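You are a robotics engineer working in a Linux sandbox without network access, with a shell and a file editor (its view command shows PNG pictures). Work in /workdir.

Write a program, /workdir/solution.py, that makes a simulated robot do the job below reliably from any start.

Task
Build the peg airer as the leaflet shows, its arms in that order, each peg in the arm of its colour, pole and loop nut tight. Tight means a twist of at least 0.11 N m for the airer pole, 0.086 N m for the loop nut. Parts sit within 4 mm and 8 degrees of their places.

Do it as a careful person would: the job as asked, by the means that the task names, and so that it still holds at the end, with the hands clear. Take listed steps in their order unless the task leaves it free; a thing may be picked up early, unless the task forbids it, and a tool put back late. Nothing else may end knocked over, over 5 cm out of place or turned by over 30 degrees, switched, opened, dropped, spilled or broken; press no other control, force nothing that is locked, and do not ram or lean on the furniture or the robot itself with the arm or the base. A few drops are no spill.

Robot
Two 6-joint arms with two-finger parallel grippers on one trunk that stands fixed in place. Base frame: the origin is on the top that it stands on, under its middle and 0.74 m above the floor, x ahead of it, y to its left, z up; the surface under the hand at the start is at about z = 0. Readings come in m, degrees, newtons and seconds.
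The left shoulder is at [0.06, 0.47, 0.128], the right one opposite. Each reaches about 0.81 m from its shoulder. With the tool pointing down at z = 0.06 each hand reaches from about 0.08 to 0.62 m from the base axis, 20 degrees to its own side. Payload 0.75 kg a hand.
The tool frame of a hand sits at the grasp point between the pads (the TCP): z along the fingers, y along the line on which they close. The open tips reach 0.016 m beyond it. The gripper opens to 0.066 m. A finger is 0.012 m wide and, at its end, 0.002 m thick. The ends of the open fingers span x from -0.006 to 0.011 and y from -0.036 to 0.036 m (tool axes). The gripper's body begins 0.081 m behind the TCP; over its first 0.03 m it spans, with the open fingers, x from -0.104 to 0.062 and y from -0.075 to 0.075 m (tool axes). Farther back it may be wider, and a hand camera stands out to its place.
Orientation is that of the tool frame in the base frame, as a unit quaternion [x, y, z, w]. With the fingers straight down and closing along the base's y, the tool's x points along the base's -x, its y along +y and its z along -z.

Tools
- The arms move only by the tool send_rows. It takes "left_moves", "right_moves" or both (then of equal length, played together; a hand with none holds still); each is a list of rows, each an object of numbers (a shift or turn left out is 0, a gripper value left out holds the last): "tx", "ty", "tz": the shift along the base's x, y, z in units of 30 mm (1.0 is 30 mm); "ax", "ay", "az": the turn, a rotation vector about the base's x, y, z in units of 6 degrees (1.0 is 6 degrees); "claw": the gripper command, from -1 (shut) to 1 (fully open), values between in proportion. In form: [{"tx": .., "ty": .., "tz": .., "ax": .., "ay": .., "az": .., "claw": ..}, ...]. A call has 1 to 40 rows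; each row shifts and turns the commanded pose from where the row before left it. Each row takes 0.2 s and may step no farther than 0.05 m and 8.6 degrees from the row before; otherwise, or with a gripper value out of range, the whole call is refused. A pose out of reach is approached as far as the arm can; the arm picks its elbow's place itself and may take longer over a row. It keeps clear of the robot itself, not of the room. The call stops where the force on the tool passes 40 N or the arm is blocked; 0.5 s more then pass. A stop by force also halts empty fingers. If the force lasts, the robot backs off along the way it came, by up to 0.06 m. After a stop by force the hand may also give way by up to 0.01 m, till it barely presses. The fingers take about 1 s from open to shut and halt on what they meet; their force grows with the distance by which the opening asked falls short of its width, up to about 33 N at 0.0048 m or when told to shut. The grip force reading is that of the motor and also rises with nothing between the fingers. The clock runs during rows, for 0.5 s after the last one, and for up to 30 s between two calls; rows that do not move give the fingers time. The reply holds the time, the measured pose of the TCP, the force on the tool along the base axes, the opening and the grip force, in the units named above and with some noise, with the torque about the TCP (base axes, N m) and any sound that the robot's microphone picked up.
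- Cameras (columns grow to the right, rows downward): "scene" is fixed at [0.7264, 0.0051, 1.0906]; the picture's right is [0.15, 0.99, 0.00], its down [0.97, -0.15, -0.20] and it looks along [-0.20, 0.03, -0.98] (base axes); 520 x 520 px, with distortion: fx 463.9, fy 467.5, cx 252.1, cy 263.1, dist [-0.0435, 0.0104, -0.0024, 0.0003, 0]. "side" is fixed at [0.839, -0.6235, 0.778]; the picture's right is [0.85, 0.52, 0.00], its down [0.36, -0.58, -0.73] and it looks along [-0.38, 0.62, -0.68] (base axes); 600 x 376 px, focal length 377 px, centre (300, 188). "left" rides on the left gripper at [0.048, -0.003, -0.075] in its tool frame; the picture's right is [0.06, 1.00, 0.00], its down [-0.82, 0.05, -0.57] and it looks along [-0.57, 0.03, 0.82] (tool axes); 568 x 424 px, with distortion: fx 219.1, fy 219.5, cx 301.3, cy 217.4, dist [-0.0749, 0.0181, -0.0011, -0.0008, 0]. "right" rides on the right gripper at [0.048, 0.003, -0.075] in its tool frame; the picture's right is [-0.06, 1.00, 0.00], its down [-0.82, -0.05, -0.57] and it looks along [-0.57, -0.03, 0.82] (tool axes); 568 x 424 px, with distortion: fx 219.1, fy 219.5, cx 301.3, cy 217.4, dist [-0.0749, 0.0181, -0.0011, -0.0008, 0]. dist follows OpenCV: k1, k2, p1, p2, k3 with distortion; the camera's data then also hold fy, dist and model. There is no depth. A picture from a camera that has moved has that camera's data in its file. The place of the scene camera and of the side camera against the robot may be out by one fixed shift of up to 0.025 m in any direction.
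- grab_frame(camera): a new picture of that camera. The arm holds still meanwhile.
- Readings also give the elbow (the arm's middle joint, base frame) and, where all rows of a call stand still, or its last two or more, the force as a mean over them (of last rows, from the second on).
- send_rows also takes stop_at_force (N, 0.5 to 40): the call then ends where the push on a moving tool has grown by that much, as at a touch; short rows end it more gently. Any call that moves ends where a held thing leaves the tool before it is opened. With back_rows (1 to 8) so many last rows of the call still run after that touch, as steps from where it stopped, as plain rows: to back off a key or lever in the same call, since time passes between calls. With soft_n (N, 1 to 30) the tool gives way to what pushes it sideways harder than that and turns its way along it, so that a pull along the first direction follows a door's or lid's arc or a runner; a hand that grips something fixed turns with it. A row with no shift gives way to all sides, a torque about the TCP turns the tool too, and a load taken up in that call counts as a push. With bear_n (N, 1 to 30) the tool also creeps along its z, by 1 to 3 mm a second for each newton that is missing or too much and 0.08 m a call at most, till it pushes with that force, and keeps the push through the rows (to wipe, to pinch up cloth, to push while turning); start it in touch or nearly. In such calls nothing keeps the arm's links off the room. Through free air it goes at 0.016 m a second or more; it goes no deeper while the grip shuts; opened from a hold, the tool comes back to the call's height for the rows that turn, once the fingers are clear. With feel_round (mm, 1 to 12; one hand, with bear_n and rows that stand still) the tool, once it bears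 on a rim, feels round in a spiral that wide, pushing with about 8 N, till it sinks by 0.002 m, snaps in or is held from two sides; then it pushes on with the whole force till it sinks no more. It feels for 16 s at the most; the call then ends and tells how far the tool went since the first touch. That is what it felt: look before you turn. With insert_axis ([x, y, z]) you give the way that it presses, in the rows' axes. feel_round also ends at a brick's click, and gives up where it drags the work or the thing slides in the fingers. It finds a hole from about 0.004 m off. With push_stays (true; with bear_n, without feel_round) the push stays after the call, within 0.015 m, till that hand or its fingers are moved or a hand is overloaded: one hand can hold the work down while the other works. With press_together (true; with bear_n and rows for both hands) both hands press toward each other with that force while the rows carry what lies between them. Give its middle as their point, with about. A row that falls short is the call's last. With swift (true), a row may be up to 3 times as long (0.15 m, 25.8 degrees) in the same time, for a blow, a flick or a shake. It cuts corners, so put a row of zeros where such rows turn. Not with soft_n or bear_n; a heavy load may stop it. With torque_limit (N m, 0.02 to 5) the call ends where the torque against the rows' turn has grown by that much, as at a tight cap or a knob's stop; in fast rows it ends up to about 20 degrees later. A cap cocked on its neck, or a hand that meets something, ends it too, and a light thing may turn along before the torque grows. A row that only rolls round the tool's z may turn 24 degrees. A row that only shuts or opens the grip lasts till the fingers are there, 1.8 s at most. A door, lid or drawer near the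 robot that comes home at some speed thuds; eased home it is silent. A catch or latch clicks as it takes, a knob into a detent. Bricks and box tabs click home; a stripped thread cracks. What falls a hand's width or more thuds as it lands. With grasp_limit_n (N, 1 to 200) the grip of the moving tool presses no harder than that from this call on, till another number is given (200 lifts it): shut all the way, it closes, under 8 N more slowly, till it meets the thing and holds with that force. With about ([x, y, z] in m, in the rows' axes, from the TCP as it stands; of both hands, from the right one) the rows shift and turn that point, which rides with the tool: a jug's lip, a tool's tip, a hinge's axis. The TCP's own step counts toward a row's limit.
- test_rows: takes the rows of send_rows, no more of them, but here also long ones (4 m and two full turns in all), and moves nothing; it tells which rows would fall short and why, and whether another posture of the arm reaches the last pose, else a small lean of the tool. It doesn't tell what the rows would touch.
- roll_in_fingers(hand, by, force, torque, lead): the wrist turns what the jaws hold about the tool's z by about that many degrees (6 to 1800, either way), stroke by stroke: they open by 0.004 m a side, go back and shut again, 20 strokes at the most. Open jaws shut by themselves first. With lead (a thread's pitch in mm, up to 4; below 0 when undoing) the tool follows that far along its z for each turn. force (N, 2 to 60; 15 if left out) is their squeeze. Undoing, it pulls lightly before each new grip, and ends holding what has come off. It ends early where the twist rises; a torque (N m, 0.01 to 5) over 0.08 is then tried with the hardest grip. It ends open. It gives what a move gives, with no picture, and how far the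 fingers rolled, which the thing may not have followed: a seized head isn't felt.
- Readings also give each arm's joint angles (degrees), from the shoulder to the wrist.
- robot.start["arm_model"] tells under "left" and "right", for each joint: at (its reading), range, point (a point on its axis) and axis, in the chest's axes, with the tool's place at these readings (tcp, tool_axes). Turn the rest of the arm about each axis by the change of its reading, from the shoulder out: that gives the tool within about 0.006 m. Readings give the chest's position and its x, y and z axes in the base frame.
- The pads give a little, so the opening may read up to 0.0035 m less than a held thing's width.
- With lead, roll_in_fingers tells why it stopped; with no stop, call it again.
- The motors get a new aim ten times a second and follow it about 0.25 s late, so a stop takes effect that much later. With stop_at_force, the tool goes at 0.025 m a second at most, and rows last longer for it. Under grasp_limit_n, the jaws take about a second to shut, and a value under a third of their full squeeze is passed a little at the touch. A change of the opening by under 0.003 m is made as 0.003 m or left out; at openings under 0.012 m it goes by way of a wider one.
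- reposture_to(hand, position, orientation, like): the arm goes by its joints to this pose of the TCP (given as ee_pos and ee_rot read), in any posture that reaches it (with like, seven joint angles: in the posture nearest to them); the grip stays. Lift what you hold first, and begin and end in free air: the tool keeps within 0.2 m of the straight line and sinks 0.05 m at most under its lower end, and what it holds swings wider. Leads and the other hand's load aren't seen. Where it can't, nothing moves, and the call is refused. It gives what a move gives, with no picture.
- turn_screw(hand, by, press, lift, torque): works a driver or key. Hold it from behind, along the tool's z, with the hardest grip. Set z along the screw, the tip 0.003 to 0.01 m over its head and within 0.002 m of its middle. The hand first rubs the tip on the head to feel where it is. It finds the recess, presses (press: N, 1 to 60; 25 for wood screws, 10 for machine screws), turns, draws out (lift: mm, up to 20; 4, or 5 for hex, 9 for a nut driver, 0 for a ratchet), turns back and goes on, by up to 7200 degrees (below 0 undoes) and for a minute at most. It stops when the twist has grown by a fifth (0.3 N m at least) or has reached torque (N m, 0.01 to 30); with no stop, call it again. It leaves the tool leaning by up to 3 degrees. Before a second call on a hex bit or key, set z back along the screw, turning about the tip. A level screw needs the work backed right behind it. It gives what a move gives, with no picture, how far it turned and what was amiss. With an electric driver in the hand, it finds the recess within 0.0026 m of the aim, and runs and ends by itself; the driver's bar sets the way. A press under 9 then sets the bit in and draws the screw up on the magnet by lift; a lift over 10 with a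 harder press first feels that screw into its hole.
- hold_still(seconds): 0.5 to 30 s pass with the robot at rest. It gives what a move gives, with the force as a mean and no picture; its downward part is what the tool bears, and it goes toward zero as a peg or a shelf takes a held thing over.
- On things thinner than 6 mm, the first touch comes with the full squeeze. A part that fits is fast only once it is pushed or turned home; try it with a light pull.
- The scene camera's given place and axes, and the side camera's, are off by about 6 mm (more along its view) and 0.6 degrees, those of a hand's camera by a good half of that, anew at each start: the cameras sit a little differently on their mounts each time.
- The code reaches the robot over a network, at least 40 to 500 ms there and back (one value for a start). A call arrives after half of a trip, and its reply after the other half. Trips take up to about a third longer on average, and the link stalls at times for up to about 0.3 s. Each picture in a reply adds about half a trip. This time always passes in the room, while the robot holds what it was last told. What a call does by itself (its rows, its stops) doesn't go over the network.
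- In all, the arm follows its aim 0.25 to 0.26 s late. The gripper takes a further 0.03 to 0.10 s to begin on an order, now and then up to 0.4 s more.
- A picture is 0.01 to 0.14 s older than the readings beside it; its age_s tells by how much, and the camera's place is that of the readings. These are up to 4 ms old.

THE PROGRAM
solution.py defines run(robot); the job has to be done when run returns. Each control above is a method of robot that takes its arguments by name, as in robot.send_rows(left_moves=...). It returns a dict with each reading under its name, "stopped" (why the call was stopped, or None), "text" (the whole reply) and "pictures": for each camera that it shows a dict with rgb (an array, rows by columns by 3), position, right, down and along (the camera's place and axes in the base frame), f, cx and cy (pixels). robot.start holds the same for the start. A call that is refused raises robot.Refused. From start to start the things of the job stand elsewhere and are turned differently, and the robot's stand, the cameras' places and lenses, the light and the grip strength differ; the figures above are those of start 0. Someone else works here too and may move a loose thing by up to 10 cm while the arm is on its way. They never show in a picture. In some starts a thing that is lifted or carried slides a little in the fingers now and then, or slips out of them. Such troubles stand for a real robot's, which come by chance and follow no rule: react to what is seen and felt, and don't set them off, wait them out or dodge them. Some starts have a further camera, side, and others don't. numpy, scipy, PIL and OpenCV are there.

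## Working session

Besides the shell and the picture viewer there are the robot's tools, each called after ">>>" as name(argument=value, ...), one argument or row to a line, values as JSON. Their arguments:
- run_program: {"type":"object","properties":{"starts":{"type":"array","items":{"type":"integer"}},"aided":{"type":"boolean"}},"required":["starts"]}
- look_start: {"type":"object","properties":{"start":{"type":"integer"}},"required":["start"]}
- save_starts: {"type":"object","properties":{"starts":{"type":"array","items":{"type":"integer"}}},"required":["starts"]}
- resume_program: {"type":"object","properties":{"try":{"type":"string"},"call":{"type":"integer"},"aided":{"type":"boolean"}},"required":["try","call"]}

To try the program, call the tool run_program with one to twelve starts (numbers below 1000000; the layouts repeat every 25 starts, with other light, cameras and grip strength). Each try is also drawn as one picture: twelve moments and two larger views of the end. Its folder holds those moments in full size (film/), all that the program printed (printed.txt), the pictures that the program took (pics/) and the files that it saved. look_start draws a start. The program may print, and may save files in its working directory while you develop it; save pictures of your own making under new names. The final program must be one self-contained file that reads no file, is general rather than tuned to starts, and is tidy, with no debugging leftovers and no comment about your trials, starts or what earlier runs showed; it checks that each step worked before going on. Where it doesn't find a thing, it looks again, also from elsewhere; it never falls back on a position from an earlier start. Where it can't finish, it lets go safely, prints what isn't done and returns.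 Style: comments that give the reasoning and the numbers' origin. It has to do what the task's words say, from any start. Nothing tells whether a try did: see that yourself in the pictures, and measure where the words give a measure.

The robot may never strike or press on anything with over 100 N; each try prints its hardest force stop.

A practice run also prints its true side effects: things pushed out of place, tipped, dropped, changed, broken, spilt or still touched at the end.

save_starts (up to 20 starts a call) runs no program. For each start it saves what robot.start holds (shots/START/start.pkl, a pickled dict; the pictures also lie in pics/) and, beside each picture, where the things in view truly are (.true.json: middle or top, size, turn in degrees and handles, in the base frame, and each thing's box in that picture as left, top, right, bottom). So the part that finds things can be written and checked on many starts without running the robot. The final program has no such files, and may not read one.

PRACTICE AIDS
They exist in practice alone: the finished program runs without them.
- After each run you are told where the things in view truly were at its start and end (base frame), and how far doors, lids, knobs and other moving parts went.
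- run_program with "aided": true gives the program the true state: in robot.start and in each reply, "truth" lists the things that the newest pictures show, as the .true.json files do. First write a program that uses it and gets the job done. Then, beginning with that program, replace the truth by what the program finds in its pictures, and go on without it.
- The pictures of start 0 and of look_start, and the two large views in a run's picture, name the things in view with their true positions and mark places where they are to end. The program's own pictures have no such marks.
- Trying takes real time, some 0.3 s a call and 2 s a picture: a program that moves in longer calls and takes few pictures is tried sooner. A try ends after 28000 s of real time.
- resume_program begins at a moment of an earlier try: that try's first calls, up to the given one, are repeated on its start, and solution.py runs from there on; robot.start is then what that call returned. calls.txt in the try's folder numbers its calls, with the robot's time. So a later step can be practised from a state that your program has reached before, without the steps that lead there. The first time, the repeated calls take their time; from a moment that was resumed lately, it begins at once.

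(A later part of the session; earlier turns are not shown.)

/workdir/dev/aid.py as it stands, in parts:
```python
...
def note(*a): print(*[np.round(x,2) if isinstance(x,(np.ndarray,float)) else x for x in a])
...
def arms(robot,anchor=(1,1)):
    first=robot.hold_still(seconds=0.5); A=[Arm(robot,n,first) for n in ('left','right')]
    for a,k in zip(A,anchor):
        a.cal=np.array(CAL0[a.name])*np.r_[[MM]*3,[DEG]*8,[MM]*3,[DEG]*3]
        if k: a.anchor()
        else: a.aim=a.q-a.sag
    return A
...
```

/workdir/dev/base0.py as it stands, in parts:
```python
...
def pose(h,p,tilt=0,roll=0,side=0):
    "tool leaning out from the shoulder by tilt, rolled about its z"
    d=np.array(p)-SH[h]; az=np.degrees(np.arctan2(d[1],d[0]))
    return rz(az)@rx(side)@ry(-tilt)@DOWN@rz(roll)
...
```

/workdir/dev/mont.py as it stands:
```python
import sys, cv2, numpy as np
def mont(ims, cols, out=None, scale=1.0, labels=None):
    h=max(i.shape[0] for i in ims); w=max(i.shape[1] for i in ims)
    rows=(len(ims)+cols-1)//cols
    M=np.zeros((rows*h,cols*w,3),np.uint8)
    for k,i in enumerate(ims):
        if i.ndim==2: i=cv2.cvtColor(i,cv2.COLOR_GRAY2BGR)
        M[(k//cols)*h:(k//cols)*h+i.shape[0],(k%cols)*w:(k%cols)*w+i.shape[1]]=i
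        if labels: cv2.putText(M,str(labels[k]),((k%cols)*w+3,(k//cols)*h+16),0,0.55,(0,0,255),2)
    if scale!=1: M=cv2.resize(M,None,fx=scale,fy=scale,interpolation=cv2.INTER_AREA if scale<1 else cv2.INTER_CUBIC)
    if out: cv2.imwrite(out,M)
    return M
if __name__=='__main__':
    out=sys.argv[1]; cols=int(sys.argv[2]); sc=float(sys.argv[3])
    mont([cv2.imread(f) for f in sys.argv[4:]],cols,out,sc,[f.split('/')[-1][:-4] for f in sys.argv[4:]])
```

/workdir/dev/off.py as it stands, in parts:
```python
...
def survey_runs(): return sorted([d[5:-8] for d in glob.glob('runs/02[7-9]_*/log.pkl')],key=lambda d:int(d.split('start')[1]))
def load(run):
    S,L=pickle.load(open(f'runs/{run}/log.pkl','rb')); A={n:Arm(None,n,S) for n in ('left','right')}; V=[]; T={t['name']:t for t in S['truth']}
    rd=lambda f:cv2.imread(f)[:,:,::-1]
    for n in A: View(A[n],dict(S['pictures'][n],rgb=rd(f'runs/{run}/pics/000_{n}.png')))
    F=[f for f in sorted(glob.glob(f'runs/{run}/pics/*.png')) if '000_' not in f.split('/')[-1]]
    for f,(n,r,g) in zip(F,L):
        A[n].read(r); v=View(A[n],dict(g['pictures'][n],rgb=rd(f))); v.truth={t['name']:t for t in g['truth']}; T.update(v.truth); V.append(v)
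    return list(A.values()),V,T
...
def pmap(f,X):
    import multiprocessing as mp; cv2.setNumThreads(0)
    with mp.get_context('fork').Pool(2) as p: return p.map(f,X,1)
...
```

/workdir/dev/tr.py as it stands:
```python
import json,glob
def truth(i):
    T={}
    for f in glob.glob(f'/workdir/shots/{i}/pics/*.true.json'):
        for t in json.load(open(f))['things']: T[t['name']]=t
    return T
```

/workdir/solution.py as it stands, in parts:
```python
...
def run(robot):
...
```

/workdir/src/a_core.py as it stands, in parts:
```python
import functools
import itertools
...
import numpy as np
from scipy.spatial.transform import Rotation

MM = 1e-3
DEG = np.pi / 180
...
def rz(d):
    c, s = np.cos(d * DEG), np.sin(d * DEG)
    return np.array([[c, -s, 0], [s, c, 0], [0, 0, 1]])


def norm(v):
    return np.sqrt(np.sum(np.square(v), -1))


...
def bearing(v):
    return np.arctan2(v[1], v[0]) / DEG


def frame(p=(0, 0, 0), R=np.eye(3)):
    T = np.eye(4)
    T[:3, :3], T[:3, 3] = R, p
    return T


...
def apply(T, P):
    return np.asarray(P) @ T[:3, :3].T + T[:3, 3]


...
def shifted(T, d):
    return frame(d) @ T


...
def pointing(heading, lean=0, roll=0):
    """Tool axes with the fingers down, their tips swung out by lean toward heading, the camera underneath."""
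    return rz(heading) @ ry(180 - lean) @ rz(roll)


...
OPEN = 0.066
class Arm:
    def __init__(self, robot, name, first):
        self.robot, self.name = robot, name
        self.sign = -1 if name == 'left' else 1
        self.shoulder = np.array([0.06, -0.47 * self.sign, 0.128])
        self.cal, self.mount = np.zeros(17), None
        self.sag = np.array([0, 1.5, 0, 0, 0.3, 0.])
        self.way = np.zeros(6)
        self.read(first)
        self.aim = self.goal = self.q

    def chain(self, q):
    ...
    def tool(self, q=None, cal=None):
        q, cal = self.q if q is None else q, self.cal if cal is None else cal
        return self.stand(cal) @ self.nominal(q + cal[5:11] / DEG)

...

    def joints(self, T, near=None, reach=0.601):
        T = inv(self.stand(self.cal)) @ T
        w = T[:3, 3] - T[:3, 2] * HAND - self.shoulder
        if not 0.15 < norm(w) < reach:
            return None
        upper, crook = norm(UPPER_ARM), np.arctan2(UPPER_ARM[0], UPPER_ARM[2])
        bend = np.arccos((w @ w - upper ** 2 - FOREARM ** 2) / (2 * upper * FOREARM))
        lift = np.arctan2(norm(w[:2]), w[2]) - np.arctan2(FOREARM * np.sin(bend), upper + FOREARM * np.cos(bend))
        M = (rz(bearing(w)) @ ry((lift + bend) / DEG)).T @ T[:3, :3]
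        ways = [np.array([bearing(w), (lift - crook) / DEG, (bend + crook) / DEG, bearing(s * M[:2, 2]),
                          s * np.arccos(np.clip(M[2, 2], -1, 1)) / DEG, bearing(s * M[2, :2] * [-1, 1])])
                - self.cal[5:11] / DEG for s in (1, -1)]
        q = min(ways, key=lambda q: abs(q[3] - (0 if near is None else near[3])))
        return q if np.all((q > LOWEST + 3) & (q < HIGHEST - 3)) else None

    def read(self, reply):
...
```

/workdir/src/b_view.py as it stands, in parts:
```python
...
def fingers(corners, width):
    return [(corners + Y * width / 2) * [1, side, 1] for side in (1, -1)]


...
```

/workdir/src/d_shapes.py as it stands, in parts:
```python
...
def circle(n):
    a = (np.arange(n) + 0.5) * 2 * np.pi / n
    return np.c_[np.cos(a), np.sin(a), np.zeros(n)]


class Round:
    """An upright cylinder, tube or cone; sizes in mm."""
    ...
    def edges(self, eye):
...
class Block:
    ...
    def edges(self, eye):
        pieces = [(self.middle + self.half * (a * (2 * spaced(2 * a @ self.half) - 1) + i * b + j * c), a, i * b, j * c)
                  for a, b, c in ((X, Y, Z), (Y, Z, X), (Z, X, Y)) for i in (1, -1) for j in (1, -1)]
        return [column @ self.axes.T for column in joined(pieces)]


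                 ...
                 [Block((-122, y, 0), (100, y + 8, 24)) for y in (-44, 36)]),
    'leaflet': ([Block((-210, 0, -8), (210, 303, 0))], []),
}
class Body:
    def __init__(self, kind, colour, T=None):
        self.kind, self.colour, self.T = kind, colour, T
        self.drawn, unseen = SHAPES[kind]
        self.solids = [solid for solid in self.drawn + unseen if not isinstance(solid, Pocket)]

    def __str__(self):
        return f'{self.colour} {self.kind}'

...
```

```bash
cd /workdir && cat > src/f_plan.py <<'E'


# ---------------------------------------------------------------- planning

class Trouble(Exception):
    """A step cannot be done, or did not work."""


def skin(low, high):
    """Points at most 18 mm apart on the faces of a box that is given in mm."""
    P = np.array(list(itertools.product(*[np.linspace(a, b, (b - a) // 18 + 2) for a, b in zip(low, high)])))
    return P[((P == low) | (P == high)).any(1)] * MM


HOUSING = np.concatenate([skin((-35, 24, -110), (30, 75, -62)), skin((-35, -75, -110), (30, -24, -62)),
                          skin((30, -25, -112), (62, 25, -72)), skin((-112, -28, -140), (30, 28, -81))])
FINGER = np.r_[np.linspace([(8, 0, 16), (8, 2.5, 16), (-1, 0, 16), (-1, 2.5, 16)],
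                           [(20, 0, -37), (20, 22, -37), (-28, 0, -54), (-28, 22, -54)], 10).reshape(-1, 3) * MM, KNUCKLE]
PAD = np.array([3, 0, 9]) * MM

Grip = collections.namedtuple('Grip', 'point width turns period leans liked within rise')
ALL_ROUND = range(0, 360, 12)
GRIPS = {
    'foot': Grip(Z * 29.5 * MM, 8 * MM, ALL_ROUND, 360, range(-40, 41, 8), 16, 60, 0.05),
    'pole': Grip(Z * 79 * MM, 22 * MM, ALL_ROUND, 12, range(-120, 121, 10), 0, 5, 0.095),
    'hub': Grip(Z * 33.5 * MM, 22 * MM, ALL_ROUND, 72, range(-40, 41, 5), 5, 25, 0.05),
    'arm': Grip(np.array([2, 0, 26.5]) * MM, 12 * MM, (0, 180), 360, range(-42, 43, 4), -18, 20, 0.05),
    'disc': Grip(Z * 10.5 * MM, 52 * MM, ALL_ROUND, 12, range(-40, 41, 5), 5, 25, 0.05),
    'nut': Grip(Z * 11 * MM, 26 * MM, (0, 180), 12, range(-120, 121, 5), 0, 5, 0.07),
    'peg': Grip(Z * 70 * MM, 26 * MM, ALL_ROUND, 12, range(-120, 121, 8), 25, 45, 0.08),
}


def grasp(grip, turn, lean):
    """The tool's frame in the frame of the part."""
    return frame(grip.point, pointing(turn, lean)) @ frame(-PAD)


def approach(arm, T, retreat):
    """Postures along a straight retreat from the tool frame T, or None where the arm cannot follow it."""
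    path = []
    for share in (0, 0.2, 0.55, 1):
        q = arm.joints(shifted(T, retreat * share), 0.598)
        if q is None or q[4] < 15 or max(abs(q[[3, 5]])) > 160 or (path and max(abs(q - path[-1])) > 30):
            return None
        path.append(q)
    return path


class Scene:
    def __init__(self):
        self.things = []

    def gaps(self, P, radius, skip=None):
        """The least gap of each set of spheres to the table and to each thing, up to 40 mm."""
        gaps = [(P[..., 2] - radius).min(-1)]
        for thing in self.things:
            if thing is not skip:
                corners = apply(thing.T, thing.points)
                near = np.all((P > corners.min(0) - 0.04 - radius[:, None]) & (P < corners.max(0) + 0.04 + radius[:, None]), -1)
                distance = np.ones(near.shape)
                distance[near] = thing.distance(P[near])
                gaps.append((distance - radius).min(-1))
        return np.minimum(np.stack(gaps, -1), 0.04)

    def arm_gaps(self, arm, path, width):
        hand = np.concatenate(fingers(FINGER, min(width, OPEN)) + [HOUSING])
        P = []
        for q in path:
            T, (shoulder, _, elbow, wrist, _, _) = arm.tool(q), arm.chain(q)[1]
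            links = np.linspace([shoulder, elbow, wrist], [elbow, wrist, apply(T, -0.14 * Z)], 7).reshape(-1, 3)
            P.append(np.r_[apply(T, hand), links])
        return self.gaps(np.array(P), np.repeat([0, 5 * MM, 40 * MM], [2 * len(FINGER), len(HOUSING), len(links)]), arm.load)

    def body_gaps(self, body, poses):
        return self.gaps(np.array([apply(T, body.points) for T in poses]), np.zeros(len(body.points)), body)

    def route(self, arm, goal):
        """A path by the joints to the goal, which lifts the shoulder on the way as far as it takes to pass clear."""
        t = np.linspace(0, 1, 41)[:, None]
        best = 0, None
        for lift, fold in itertools.product((0, 4, 8, 13, 20, 30, 40), (0, 0.8)):
            path = arm.q + (goal - arm.q) * (t - 0.9 * np.sin(2 * np.pi * t) / (2 * np.pi))
            path += np.sin(np.pi * t) * [0, -lift, fold * lift, 0, 0, 0]
            gaps = self.arm_gaps(arm, path, arm.width)
            if arm.load:
                gaps = np.minimum(gaps, self.body_gaps(arm.load, [arm.tool(q) @ arm.held for q in path]))
            needed = np.clip(np.minimum(gaps[0] + 0.08 * t, gaps[-1] + 0.08 * (1 - t)), MM, 0.025)
            room = np.min(1 + (gaps - needed)[2:-2] / np.maximum(needed[2:-2], 5 * MM))
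            best = max(best, (room, path), key=lambda b: b[0])
            if room > 0.85:
                break
        if best[1] is None:
            raise Trouble(f'the {arm.name} arm has no clear way')
        return best[1]

    def costs(self, arm, tools, retreats, width):
        """How awkward each tool frame is to come to and leave; infinite where it cannot be done."""
        paths = [approach(arm, T, retreat) if T[2, 2] < -0.1 and T[2, 3] + apply(frame(R=T[:3, :3]), np.concatenate(fingers(FINGER[:4], width)))[:, 2].min() > 0 else None
                 for T, retreat in zip(tools, retreats)]
        reached = [k for k, path in enumerate(paths) if path]
        costs = np.full(len(paths), np.inf)
        if reached:
            q = np.array([paths[k] for k in reached])
            gaps = self.arm_gaps(arm, q.reshape(-1, 6), width).reshape(len(q), 4, -1).min(1)
            strain = ((q[..., 3] / 200) ** 2 + (q[..., 5] / 250) ** 4 + (np.maximum(40 - q[..., [2, 4]], 0) ** 2).sum(-1) / 900).max(1)
            costs[reached] = np.where(gaps.min(1) > MM, strain + 3 * np.exp(-gaps / (6 * MM)).sum(1), np.inf)
        return costs

    def grasps(self, arm, body, pose, rise, spare, slanted=False, turns=None):
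        """The cost of each grasp, by turn and lean, if the body stood in that pose."""
        grip, before = GRIPS[body.kind], body.T
        tools = [pose @ grasp(grip, turn, lean) for turn in turns or grip.turns for lean in grip.leans]
        retreats = [rise * (-T[:3, 2] if slanted else Z) for T in tools]
        body.T = pose
        costs = self.costs(arm, tools, retreats, grip.width + 2 * spare)
        body.T = before
        free = self.body_gaps(body, [pose])[0] > -2 * MM
        for k in np.flatnonzero(costs < np.inf) if slanted else [slice(None)]:
            retreat = retreats[k] if slanted else retreats[0]
            if turns is None and self.body_gaps(body, [shifted(pose, retreat * s) for s in (0.25, 0.5, 0.75, 1)])[:, free].min() < -MM:
                costs[k] = np.inf
        return costs.reshape(-1, len(grip.leans))

    def picks(self, arm, body):
        """Each way to take the body up from where it is: (cost, turn, lean, spare opening, slanted)."""
        grip = GRIPS[body.kind]
        ways = []
        for spare, slanted in ((8 * MM, False), (4 * MM, False), (6 * MM, True)):
            if not slanted or body.kind == 'peg':
                costs = self.grasps(arm, body, body.T, grip.rise, spare, slanted) + slanted
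                ways += [(costs[i, j], i, j, spare, slanted) for i, j in np.argwhere(costs < np.inf)]
        return ways

    def puts(self, arm, body, pose, rise):
        """The cost of letting go in that pose, by the grasp's turn and lean; the body may be turned as it looks alike."""
        grip = GRIPS[body.kind]
        turns = grip.turns if grip.period == 360 else ALL_ROUND
        costs = self.grasps(arm, body, shifted(pose, 6 * MM * Z), rise, 4 * MM, turns=turns)
        alike = [[(other - turn) % grip.period == 0 for other in turns] for turn in grip.turns]
        return np.array([costs[same].min(0) for same in alike])

    def free_places(self, body, arms):
        """Poses in which the body can lie on the table or a tray, the roomiest places first."""
        rest = RESTS[body.kind][-1][0]
        corners = apply(rest, body.points)
        rest = shifted(rest, -(corners.min(0) + corners.max(0)) / 2 * [1, 1, 0])
        patch = np.concatenate([circle(24) * r for r in np.linspace(0, np.ptp(corners, axis=0)[:2].max() / 2 + 0.012, 6)])
        P = np.array(list(itertools.product(np.arange(0.2, 0.7, 0.02), np.arange(-0.6, 0.6, 0.02), (0, 4 * MM))))
        distance = lambda P: np.min([thing.distance(P) for thing in self.things if thing is not body], 0)
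        on_table = self.table.find_simplex((P[:, None] + patch)[..., :2]).min(1) >= 0
        borne = (P[:, 2] == 0) | (distance(P[:, None] + patch - MM * Z).max(1) < 0)
        P = P[on_table & borne & (distance(P[:, None] + np.r_[patch + MM * Z, patch + 0.015 * Z]).min(1) > 0)]
        worth = distance(P[:, None] + np.outer([0.09, 0.13], Z)).min(1)
        for arm in arms:
            worth -= 2 * (norm((P - arm.shoulder)[:, :2]) - 0.45) ** 2
        for _ in range(8):
            if len(P):
                best = P[worth.argmax()]
                yield [frame(best, rz(turn)) @ rest for turn in range(0, 360, 30)]
                P, worth = P[norm(P - best) > 0.06], worth[norm(P - best) > 0.06]

    def plan(self, arms, body, goal, rise, aside=False):
        """How to take the body so that the first arm can set it in at goal: (arm, way, where to lay it down first)."""
        grip = GRIPS[body.kind]
        final = self.puts(arms[0], body, goal, rise) + ((np.array(grip.leans) - grip.liked) / grip.within) ** 2
        cheapest = lambda ways, then: min([(way[0] + then[way[1:3]], way) for way in ways], default=(np.inf, None))
        for arm in arms:
            ways = self.picks(arm, body)
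            cost, way = cheapest(ways, final)
            note('  plan', body, len(ways), cost, way and (grip.leans[way[2]], way[3:]))
            if cost < np.inf and arm is arms[0] and not aside:
                return arm, way, None
            for poses in self.free_places(body, {arm, arms[0]}) if ways else ():
                options = [(cheapest(ways, self.puts(arm, body, shifted(pose, -5 * MM * Z), grip.rise)),
                            np.min(self.grasps(arms[0], body, pose, grip.rise, 8 * MM) + final), pose) for pose in poses]
                (cost, way), onward, pose = min(options, key=lambda option: option[0][0] + option[1])
                note('  via', pose[:3, 3], cost, onward)
                if cost + onward < np.inf:
                    return arm, way, pose
        raise Trouble(f'the {body} cannot be grasped')
E
python3 - <<'E'
s=open('/workdir/src/a_core.py').read()
s=s.replace("import functools","import collections\nimport functools").replace("from scipy.spatial.transform","from scipy.spatial import Delaunay\nfrom scipy.spatial.transform")
old=s[s.index("        ways = [np.array([bearing(w)"):s.index("        return q if np.all(")]
s=s.replace(old,"""        q = np.array([bearing(w), (lift - crook) / DEG, (bend + crook) / DEG, bearing(M[:2, 2]),
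                      np.arccos(min(M[2, 2], 1)) / DEG, bearing(M[2, :2] * [-1, 1])]) - self.cal[5:11] / DEG
""")
s=s.replace("def joints(self, T, near=None, reach=0.601)","def joints(self, T, reach=0.604)")
s=s.replace("        self.cal, self.mount = np.zeros(17), None\n","        self.cal, self.mount = np.zeros(17), None\n        self.load = self.held = None\n")
open('/workdir/src/a_core.py','w').write(s)
s=open('/workdir/src/d_shapes.py').read()
s=s.replace("not isinstance(solid, Pocket)]\n\n    def __str__","not isinstance(solid, Pocket)]\n        self.points = np.concatenate([solid.edges(X + Z)[0][::2] for solid in self.solids])\n\n    def __str__")
s=s.replace("    'leaflet': (","    'airer': ([Round(68, 0, 21), Round(20, 0, 210), Round(165, 128, 150)], []),\n    'leaflet': (")
open('/workdir/src/d_shapes.py','w').write(s)
E
cat > dev/ev_spot.py <<'E'
exec(open('/workdir/dev/off.py').read())
def job(run):
    W=[Body(*w) for w in pickle.load(open(f'cache/{run}.world','rb'))]
    lf,foot,t1,t2=W[:4]; pegs=W[-5:]
    P=np.array(list(itertools.product(np.arange(.3,.55,.003),np.arange(-.1,.25,.003),[0])))
    ring=circle(48)
    ok=(lf.distance(P[:,None]+ring*.165+Z*.128).min(1)>.012)&(t1.distance(P[:,None]+ring*.068+Z*.003).min(1)>.005)&(t2.distance(P[:,None]+ring*.068+Z*.003).min(1)>.005)
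    P=P[ok]; DL=norm(P[:,:2]-[.06,.47]); DR=norm(P[:,:2]-[.06,-.47]); k=np.argmin(DR+5*np.maximum(DL-.53,0))
    return f'{run[9:]} {P[k,:2].round(3)} DL {DL[k]:.3f} DR {DR[k]:.3f} drag {norm(P[k]-foot.T[:3,3]):.3f} pegs {sorted(int(1e3*norm((apply(p.T,p.points)-P[k])[:,:2]).min()) for p in pegs)[:3]}'
print('\n'.join(pmap(job,survey_runs())))
E
python3 dev/ev_spot.py
```

```text
0 [0.393 0.059] DL 0.529 DR 0.625 drag 0.111 pegs [112, 127, 204]
25 [0.393 0.059] DL 0.529 DR 0.625 drag 0.111 pegs [112, 127, 204]
101 [0.423 0.086] DL 0.528 DR 0.664 drag 0.091 pegs [51, 124, 154]
102 [0.381 0.05 ] DL 0.529 DR 0.611 drag 0.097 pegs [105, 144, 239]
103 [0.393 0.059] DL 0.529 DR 0.625 drag 0.085 pegs [86, 146, 299]
104 [0.387 0.053] DL 0.530 DR 0.617 drag 0.083 pegs [127, 211, 267]
105 [0.402 0.065] DL 0.530 DR 0.635 drag 0.070 pegs [97, 135, 170]
106 [0.39  0.056] DL 0.529 DR 0.621 drag 0.108 pegs [63, 72, 170]
107 [0.372 0.041] DL 0.530 DR 0.599 drag 0.132 pegs [228, 252, 422]
108 [0.423 0.086] DL 0.528 DR 0.664 drag 0.061 pegs [168, 178, 278]
109 [0.414 0.077] DL 0.529 DR 0.652 drag 0.062 pegs [32, 121, 166]
110 [0.381 0.05 ] DL 0.529 DR 0.611 drag 0.098 pegs [249, 254, 262]
111 [0.375 0.044] DL 0.530 DR 0.603 drag 0.109 pegs [83, 235, 320]
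112 [0.381 0.05 ] DL 0.529 DR 0.611 drag 0.105 pegs [118, 217, 266]
113 [0.384 0.05 ] DL 0.530 DR 0.613 drag 0.098 pegs [145, 354, 356]
114 [0.402 0.065] DL 0.530 DR 0.635 drag 0.079 pegs [163, 263, 347]
115 [0.405 0.059] DL 0.537 DR 0.632 drag 0.133 pegs [132, 281, 338]
116 [0.384 0.05 ] DL 0.530 DR 0.613 drag 0.108 pegs [171, 237, 397]
117 [0.393 0.059] DL 0.529 DR 0.625 drag 0.083 pegs [151, 164, 372]
118 [0.363 0.035] DL 0.530 DR 0.589 drag 0.078 pegs [195, 331, 459]
119 [0.441 0.101] DL 0.530 DR 0.686 drag 0.082 pegs [94, 261, 286]
120 [0.396 0.062] DL 0.529 DR 0.629 drag 0.163 pegs [140, 272, 273]
121 [0.372 0.041] DL 0.530 DR 0.599 drag 0.088 pegs [79, 100, 275]
122 [0.384 0.05 ] DL 0.530 DR 0.613 drag 0.125 pegs [119, 175, 205]
123 [0.381 0.05 ] DL 0.529 DR 0.611 drag 0.124 pegs [142, 257, 326]
124 [0.396 0.062] DL 0.529 DR 0.629 drag 0.110 pegs [176, 341, 352]
```

```bash
cd /workdir && grep -v '  T ' runs/022_start0/printed.txt | grep -v settle | tr -s ' ' | cut -c1-200; grep -A2 seat runs/024_start0/printed.txt | cut -c1-330
```

```text
0 0 [-0.21 -0.21 0.61] [-0.31 -0.32 -1.15] [-0.41 -0.61 -4.75] [-0.48 -0.62 -6.19] [-0.47 -0.4 -9.84] [ -0.32 -0.31 -12.2 ] [-2.7, -1.6, 2.4]
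-0.7 0 [-0.49 -0.19 0.87] [-0.61 0.45 -1.07] [-0.84 0.76 -0.96] [-0.94 0.67 -1.04] [-0.94 0.67 -1.04] [-0.92 0.8 -1.1 ] [-14.8, -22.2, 0.1]
0.7 0 [ 1.53 -0.8 1.48] [ 1.59 -0.7 -0.75] [ 1.06 -0.31 -0.84] [ 0.55 -0.05 -1.11] [ 0.55 -0.05 -1.2 ] [ 1.01 -0.19 -10.59] [-8.2, -10.4, -4.6]
0 0.7 [ 0.18 0.55 -4.78] [-0.62 0.76 -4.58] [-0.65 1.01 -5.21] [-0.44 0.74 -8.2 ] [ 0.38 0.36 -14.13] [ 0.55 0.22 -14.96] [-4.1, -5.8, 1.2]
0 -0.7 [-1.35 -0.16 2.72] [-1.17 -0.4 0.16] [-1.17 -0.48 0.16] [-1.9 -0.24 0.01] [-1.9 -0.24 0.01] [-2.57 -0.01 -0.07] [5.6, 7.4, 14.0]
-1.5 0 [-0.75 -0.17 0.97] [ 0.13 -0.78 -0.41] [ 0.09 -1.06 -2.89] [ 0.23 -0.14 -7.12] [ 0.34 0.05 -7.84] [ 0.04 -0.47 -12.04] [-6.7, -8.3, -2.9]
1.5 0 [0.69 1.2 0.06] [ 0.53 1.51 -0.1 ] [ 0.99 1.58 -0.09] [ 0.99 1.58 -0.09] [0.36 2.02 0.01] [ 0.34 1.9 -0.03] [-1.7, -2.8, 9.9]
0 1.5 [ 0.36 0.61 -1.83] [ 0.52 0.9 -2.55] [ 0.13 0.68 -8.28] [-0.55 1.07 -8.06] [-0.27 1.43 -9.51] [ -0.07 1.04 -14.57] [-13.7, -18.9, -7.1]
0 -1.5 [ 0.1 -2.27 0. ] [-0.05 -2.25 0.1 ] [-0.33 -2.26 0.09] [-0.39 -2.26 0.09] [-1.16 -2.01 -0.15] [-1.33 -2.09 -0.14] [-7.5, -13.0, 3.9]
0 0 [-0.2 0.05 5.28] [ 0.64 -0.16 -0.21] [ 0.54 -0.1 -1.21] [ 0.38 0.04 -2.7 ] [ 0.9 -0.25 -9.46] [ 0.85 -0.23 -9.63] [-5.5, -6.4, -0.3]
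seat 11 [-0.5, 0.4, 1.6, 0.0] [-0.7, 0.7, -0.0, 0.0] [-0.5, -0.1, -6.4, 0.0] .. [-0.2, 0.1, -7.6, 0.0] [0.3, 0.8, -12.8, 0.0] [0.3, 0.4, -17.5, 0.0] [0.2, 0.2, -17.5, 0.0]
  T airer hub [0.366, 0.055, 0.129] 74.0 1 [0.109, 0.149]
  T red airer arm [0.369, -0.035, 0.128] -88.0 4 [0.107, 0.149]
--
seat 74 [0.1, 0.2, 3.7, 0.0] [-0.0, -1.6, 3.3, 0.0] [-0.1, -3.3, -0.7, 0.0] .. [0.1, -2.6, -5.4, 0.0] [0.1, -0.7, -6.8, 0.0] [0.0, 0.3, -11.1, 1.0] [0.1, 0.4, -13.5, 1.0] [0.1, 0.7, -14.2, 1.3] [-0.1, 0.3, -14.1, 1.6] [-0.0, 0.1, -14.1, 1.9] [0.1, 0.3, -14.1, 2.2] [-0.0, 0.0, -14.2, 2.5] [-0.1, -0.1, -14.3, 2.8] [-0.1, -0.1, -14
  T airer hub [0.366, 0.055, 0.129] -8.0 1 [0.109, 0.149]
  T yellow airer arm [0.354, -0.034, 0.128] -97.0 4 [0.107, 0.149]
--
seat 11 [-0.6, -0.2, 4.4, 0.0] [-0.8, 0.3, 1.1, 0.0] [-0.8, 0.0, -2.7, 0.0] .. [-1.0, 0.0, -7.6, 0.0] [0.1, 0.1, -12.2, 0.0] [0.2, 0.1, -16.6, 0.0] [0.1, 0.1, -16.6, 0.0]
  T airer hub [0.367, 0.055, 0.129] -79.0 0 [0.11, 0.147]
  T green airer arm [0.355, -0.034, 0.129] -97.0 3 [0.11, 0.149]
--
seat 69 [-0.3, -0.1, 5.6, 0.0] [-0.5, 0.2, 3.8, 0.0] [-0.6, 0.4, 0.5, 0.0] .. [-0.2, 0.1, -0.7, 0.0] [0.1, 0.6, -0.7, 1.0] [0.4, 0.8, -0.8, 1.3] [0.7, 1.3, -0.8, 1.6] [0.6, 1.1, -0.9, 1.9] [0.0, -0.3, -0.8, 2.2] [-0.1, -0.7, -0.7, 2.5] [0.1, -0.4, -0.7, 2.8] [0.8, 1.2, -0.8, 3.1] [-0.4, -2.2, -9.1, 3.4] [0.5, -0.7, -15.1, 0.0] [
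  T airer hub [0.367, 0.055, 0.129] -154.0 1 [0.11, 0.148]
  T blue airer arm [0.35, -0.033, 0.13] -100.0 3 [0.11, 0.15]
--
seat 58 [0.2, -0.2, 5.5, 0.0] [0.1, -0.1, 2.8, 0.0] [0.3, 0.3, 1.9, 0.0] .. [0.0, -0.2, 0.2, 0.0] [0.2, 0.3, 0.2, 1.0] [0.5, 1.0, 0.1, 1.3] [0.6, 1.1, 0.1, 1.6] [0.6, 0.5, 0.0, 1.9] [0.3, 0.3, -0.0, 2.2] [0.2, 0.2, 0.1, 2.5] [-0.1, -0.3, 0.0, 2.8] [0.0, -0.4, -0.1, 3.1] [-0.3, -2.7, -9.1, 3.4] [0.5, -0.4, -15.5, 0.0] [0.1, -0.1,
  T airer hub [0.366, 0.055, 0.129] 130.0 0 [0.11, 0.147]
  T pink airer arm [0.344, -0.032, 0.13] -104.0 2 [0.111, 0.149]
```

```bash
cd /workdir && grep -E 'hub|foot' runs/026_start0/printed.txt | head -16 | cut -c1-70;  grep -E 'foot' runs/019_start0/printed.txt | tail -4 | cut -c1-70; cat runs/026_start0/calls.txt | tail -3 | cut -c1-200; grep -h STOP runs/0[12]*/printed.txt | sort | uniq -c | cut -c1-400 | head
```

```text
  T airer foot [0.365, 0.054, 0.016] 67.0 0 [0.0, 0.032]
  T airer hub [0.365, 0.054, 0.129] -83.0 1 [0.109, 0.148]
  T airer foot [0.365, 0.054, 0.016] 67.0 0 [0.0, 0.032]
  T airer hub [0.365, 0.054, 0.129] -83.0 1 [0.109, 0.149]
  T airer foot [0.365, 0.054, 0.016] 67.0 0 [0.0, 0.032]
  T airer hub [0.365, 0.054, 0.129] -83.0 1 [0.109, 0.149]
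  T airer foot [0.364, 0.054, 0.016] 67.0 0 [0.0, 0.032]
  T airer hub [0.365, 0.054, 0.129] -84.0 1 [0.109, 0.149]
  T airer foot [0.365, 0.054, 0.016] 67.0 0 [0.0, 0.032]
  T airer hub [0.365, 0.054, 0.129] -86.0 1 [0.109, 0.149]
  T airer foot [0.37, 0.056, 0.016] -5.0 0 [0.0, 0.032]
  T airer hub [0.37, 0.056, 0.129] -159.0 1 [0.109, 0.148]
  T airer hub [0.37, 0.056, 0.129] -159.0 1 [0.109, 0.148]
  T airer foot [0.372, 0.056, 0.016] -7.0 0 [0.0, 0.032]
  T airer hub [0.372, 0.055, 0.129] -161.0 1 [0.11, 0.148]
  T airer foot [0.379, 0.052, 0.016] -16.0 0 [0.0, 0.032]
  T airer foot [0.363, 0.054, 0.016] 89.0 0 [0.0, 0.032]
  T airer foot [0.363, 0.054, 0.016] 84.0 0 [0.0, 0.032]
  T airer foot [0.363, 0.055, 0.016] 79.0 0 [0.0, 0.032]
  T airer foot [0.366, 0.055, 0.016] 65.0 0 [0.0, 0.032]
1080 1465.7 s grab_frame
1081 1468.0 s send_rows
1082 1468.2 s grab_frame
      1 STOP stopped in row 10 (right hand): the force on the tool passed its limit at 40 N (the readings are from after the stop) (hand on the other arm); the commanded pose is now the measured one 
      1 STOP stopped in row 16 (left hand): the held thing left the tool; the commanded pose is now the measured one 
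      1 STOP stopped in row 5 (left hand): the held thing left the tool; the commanded pose is now the measured one 
```

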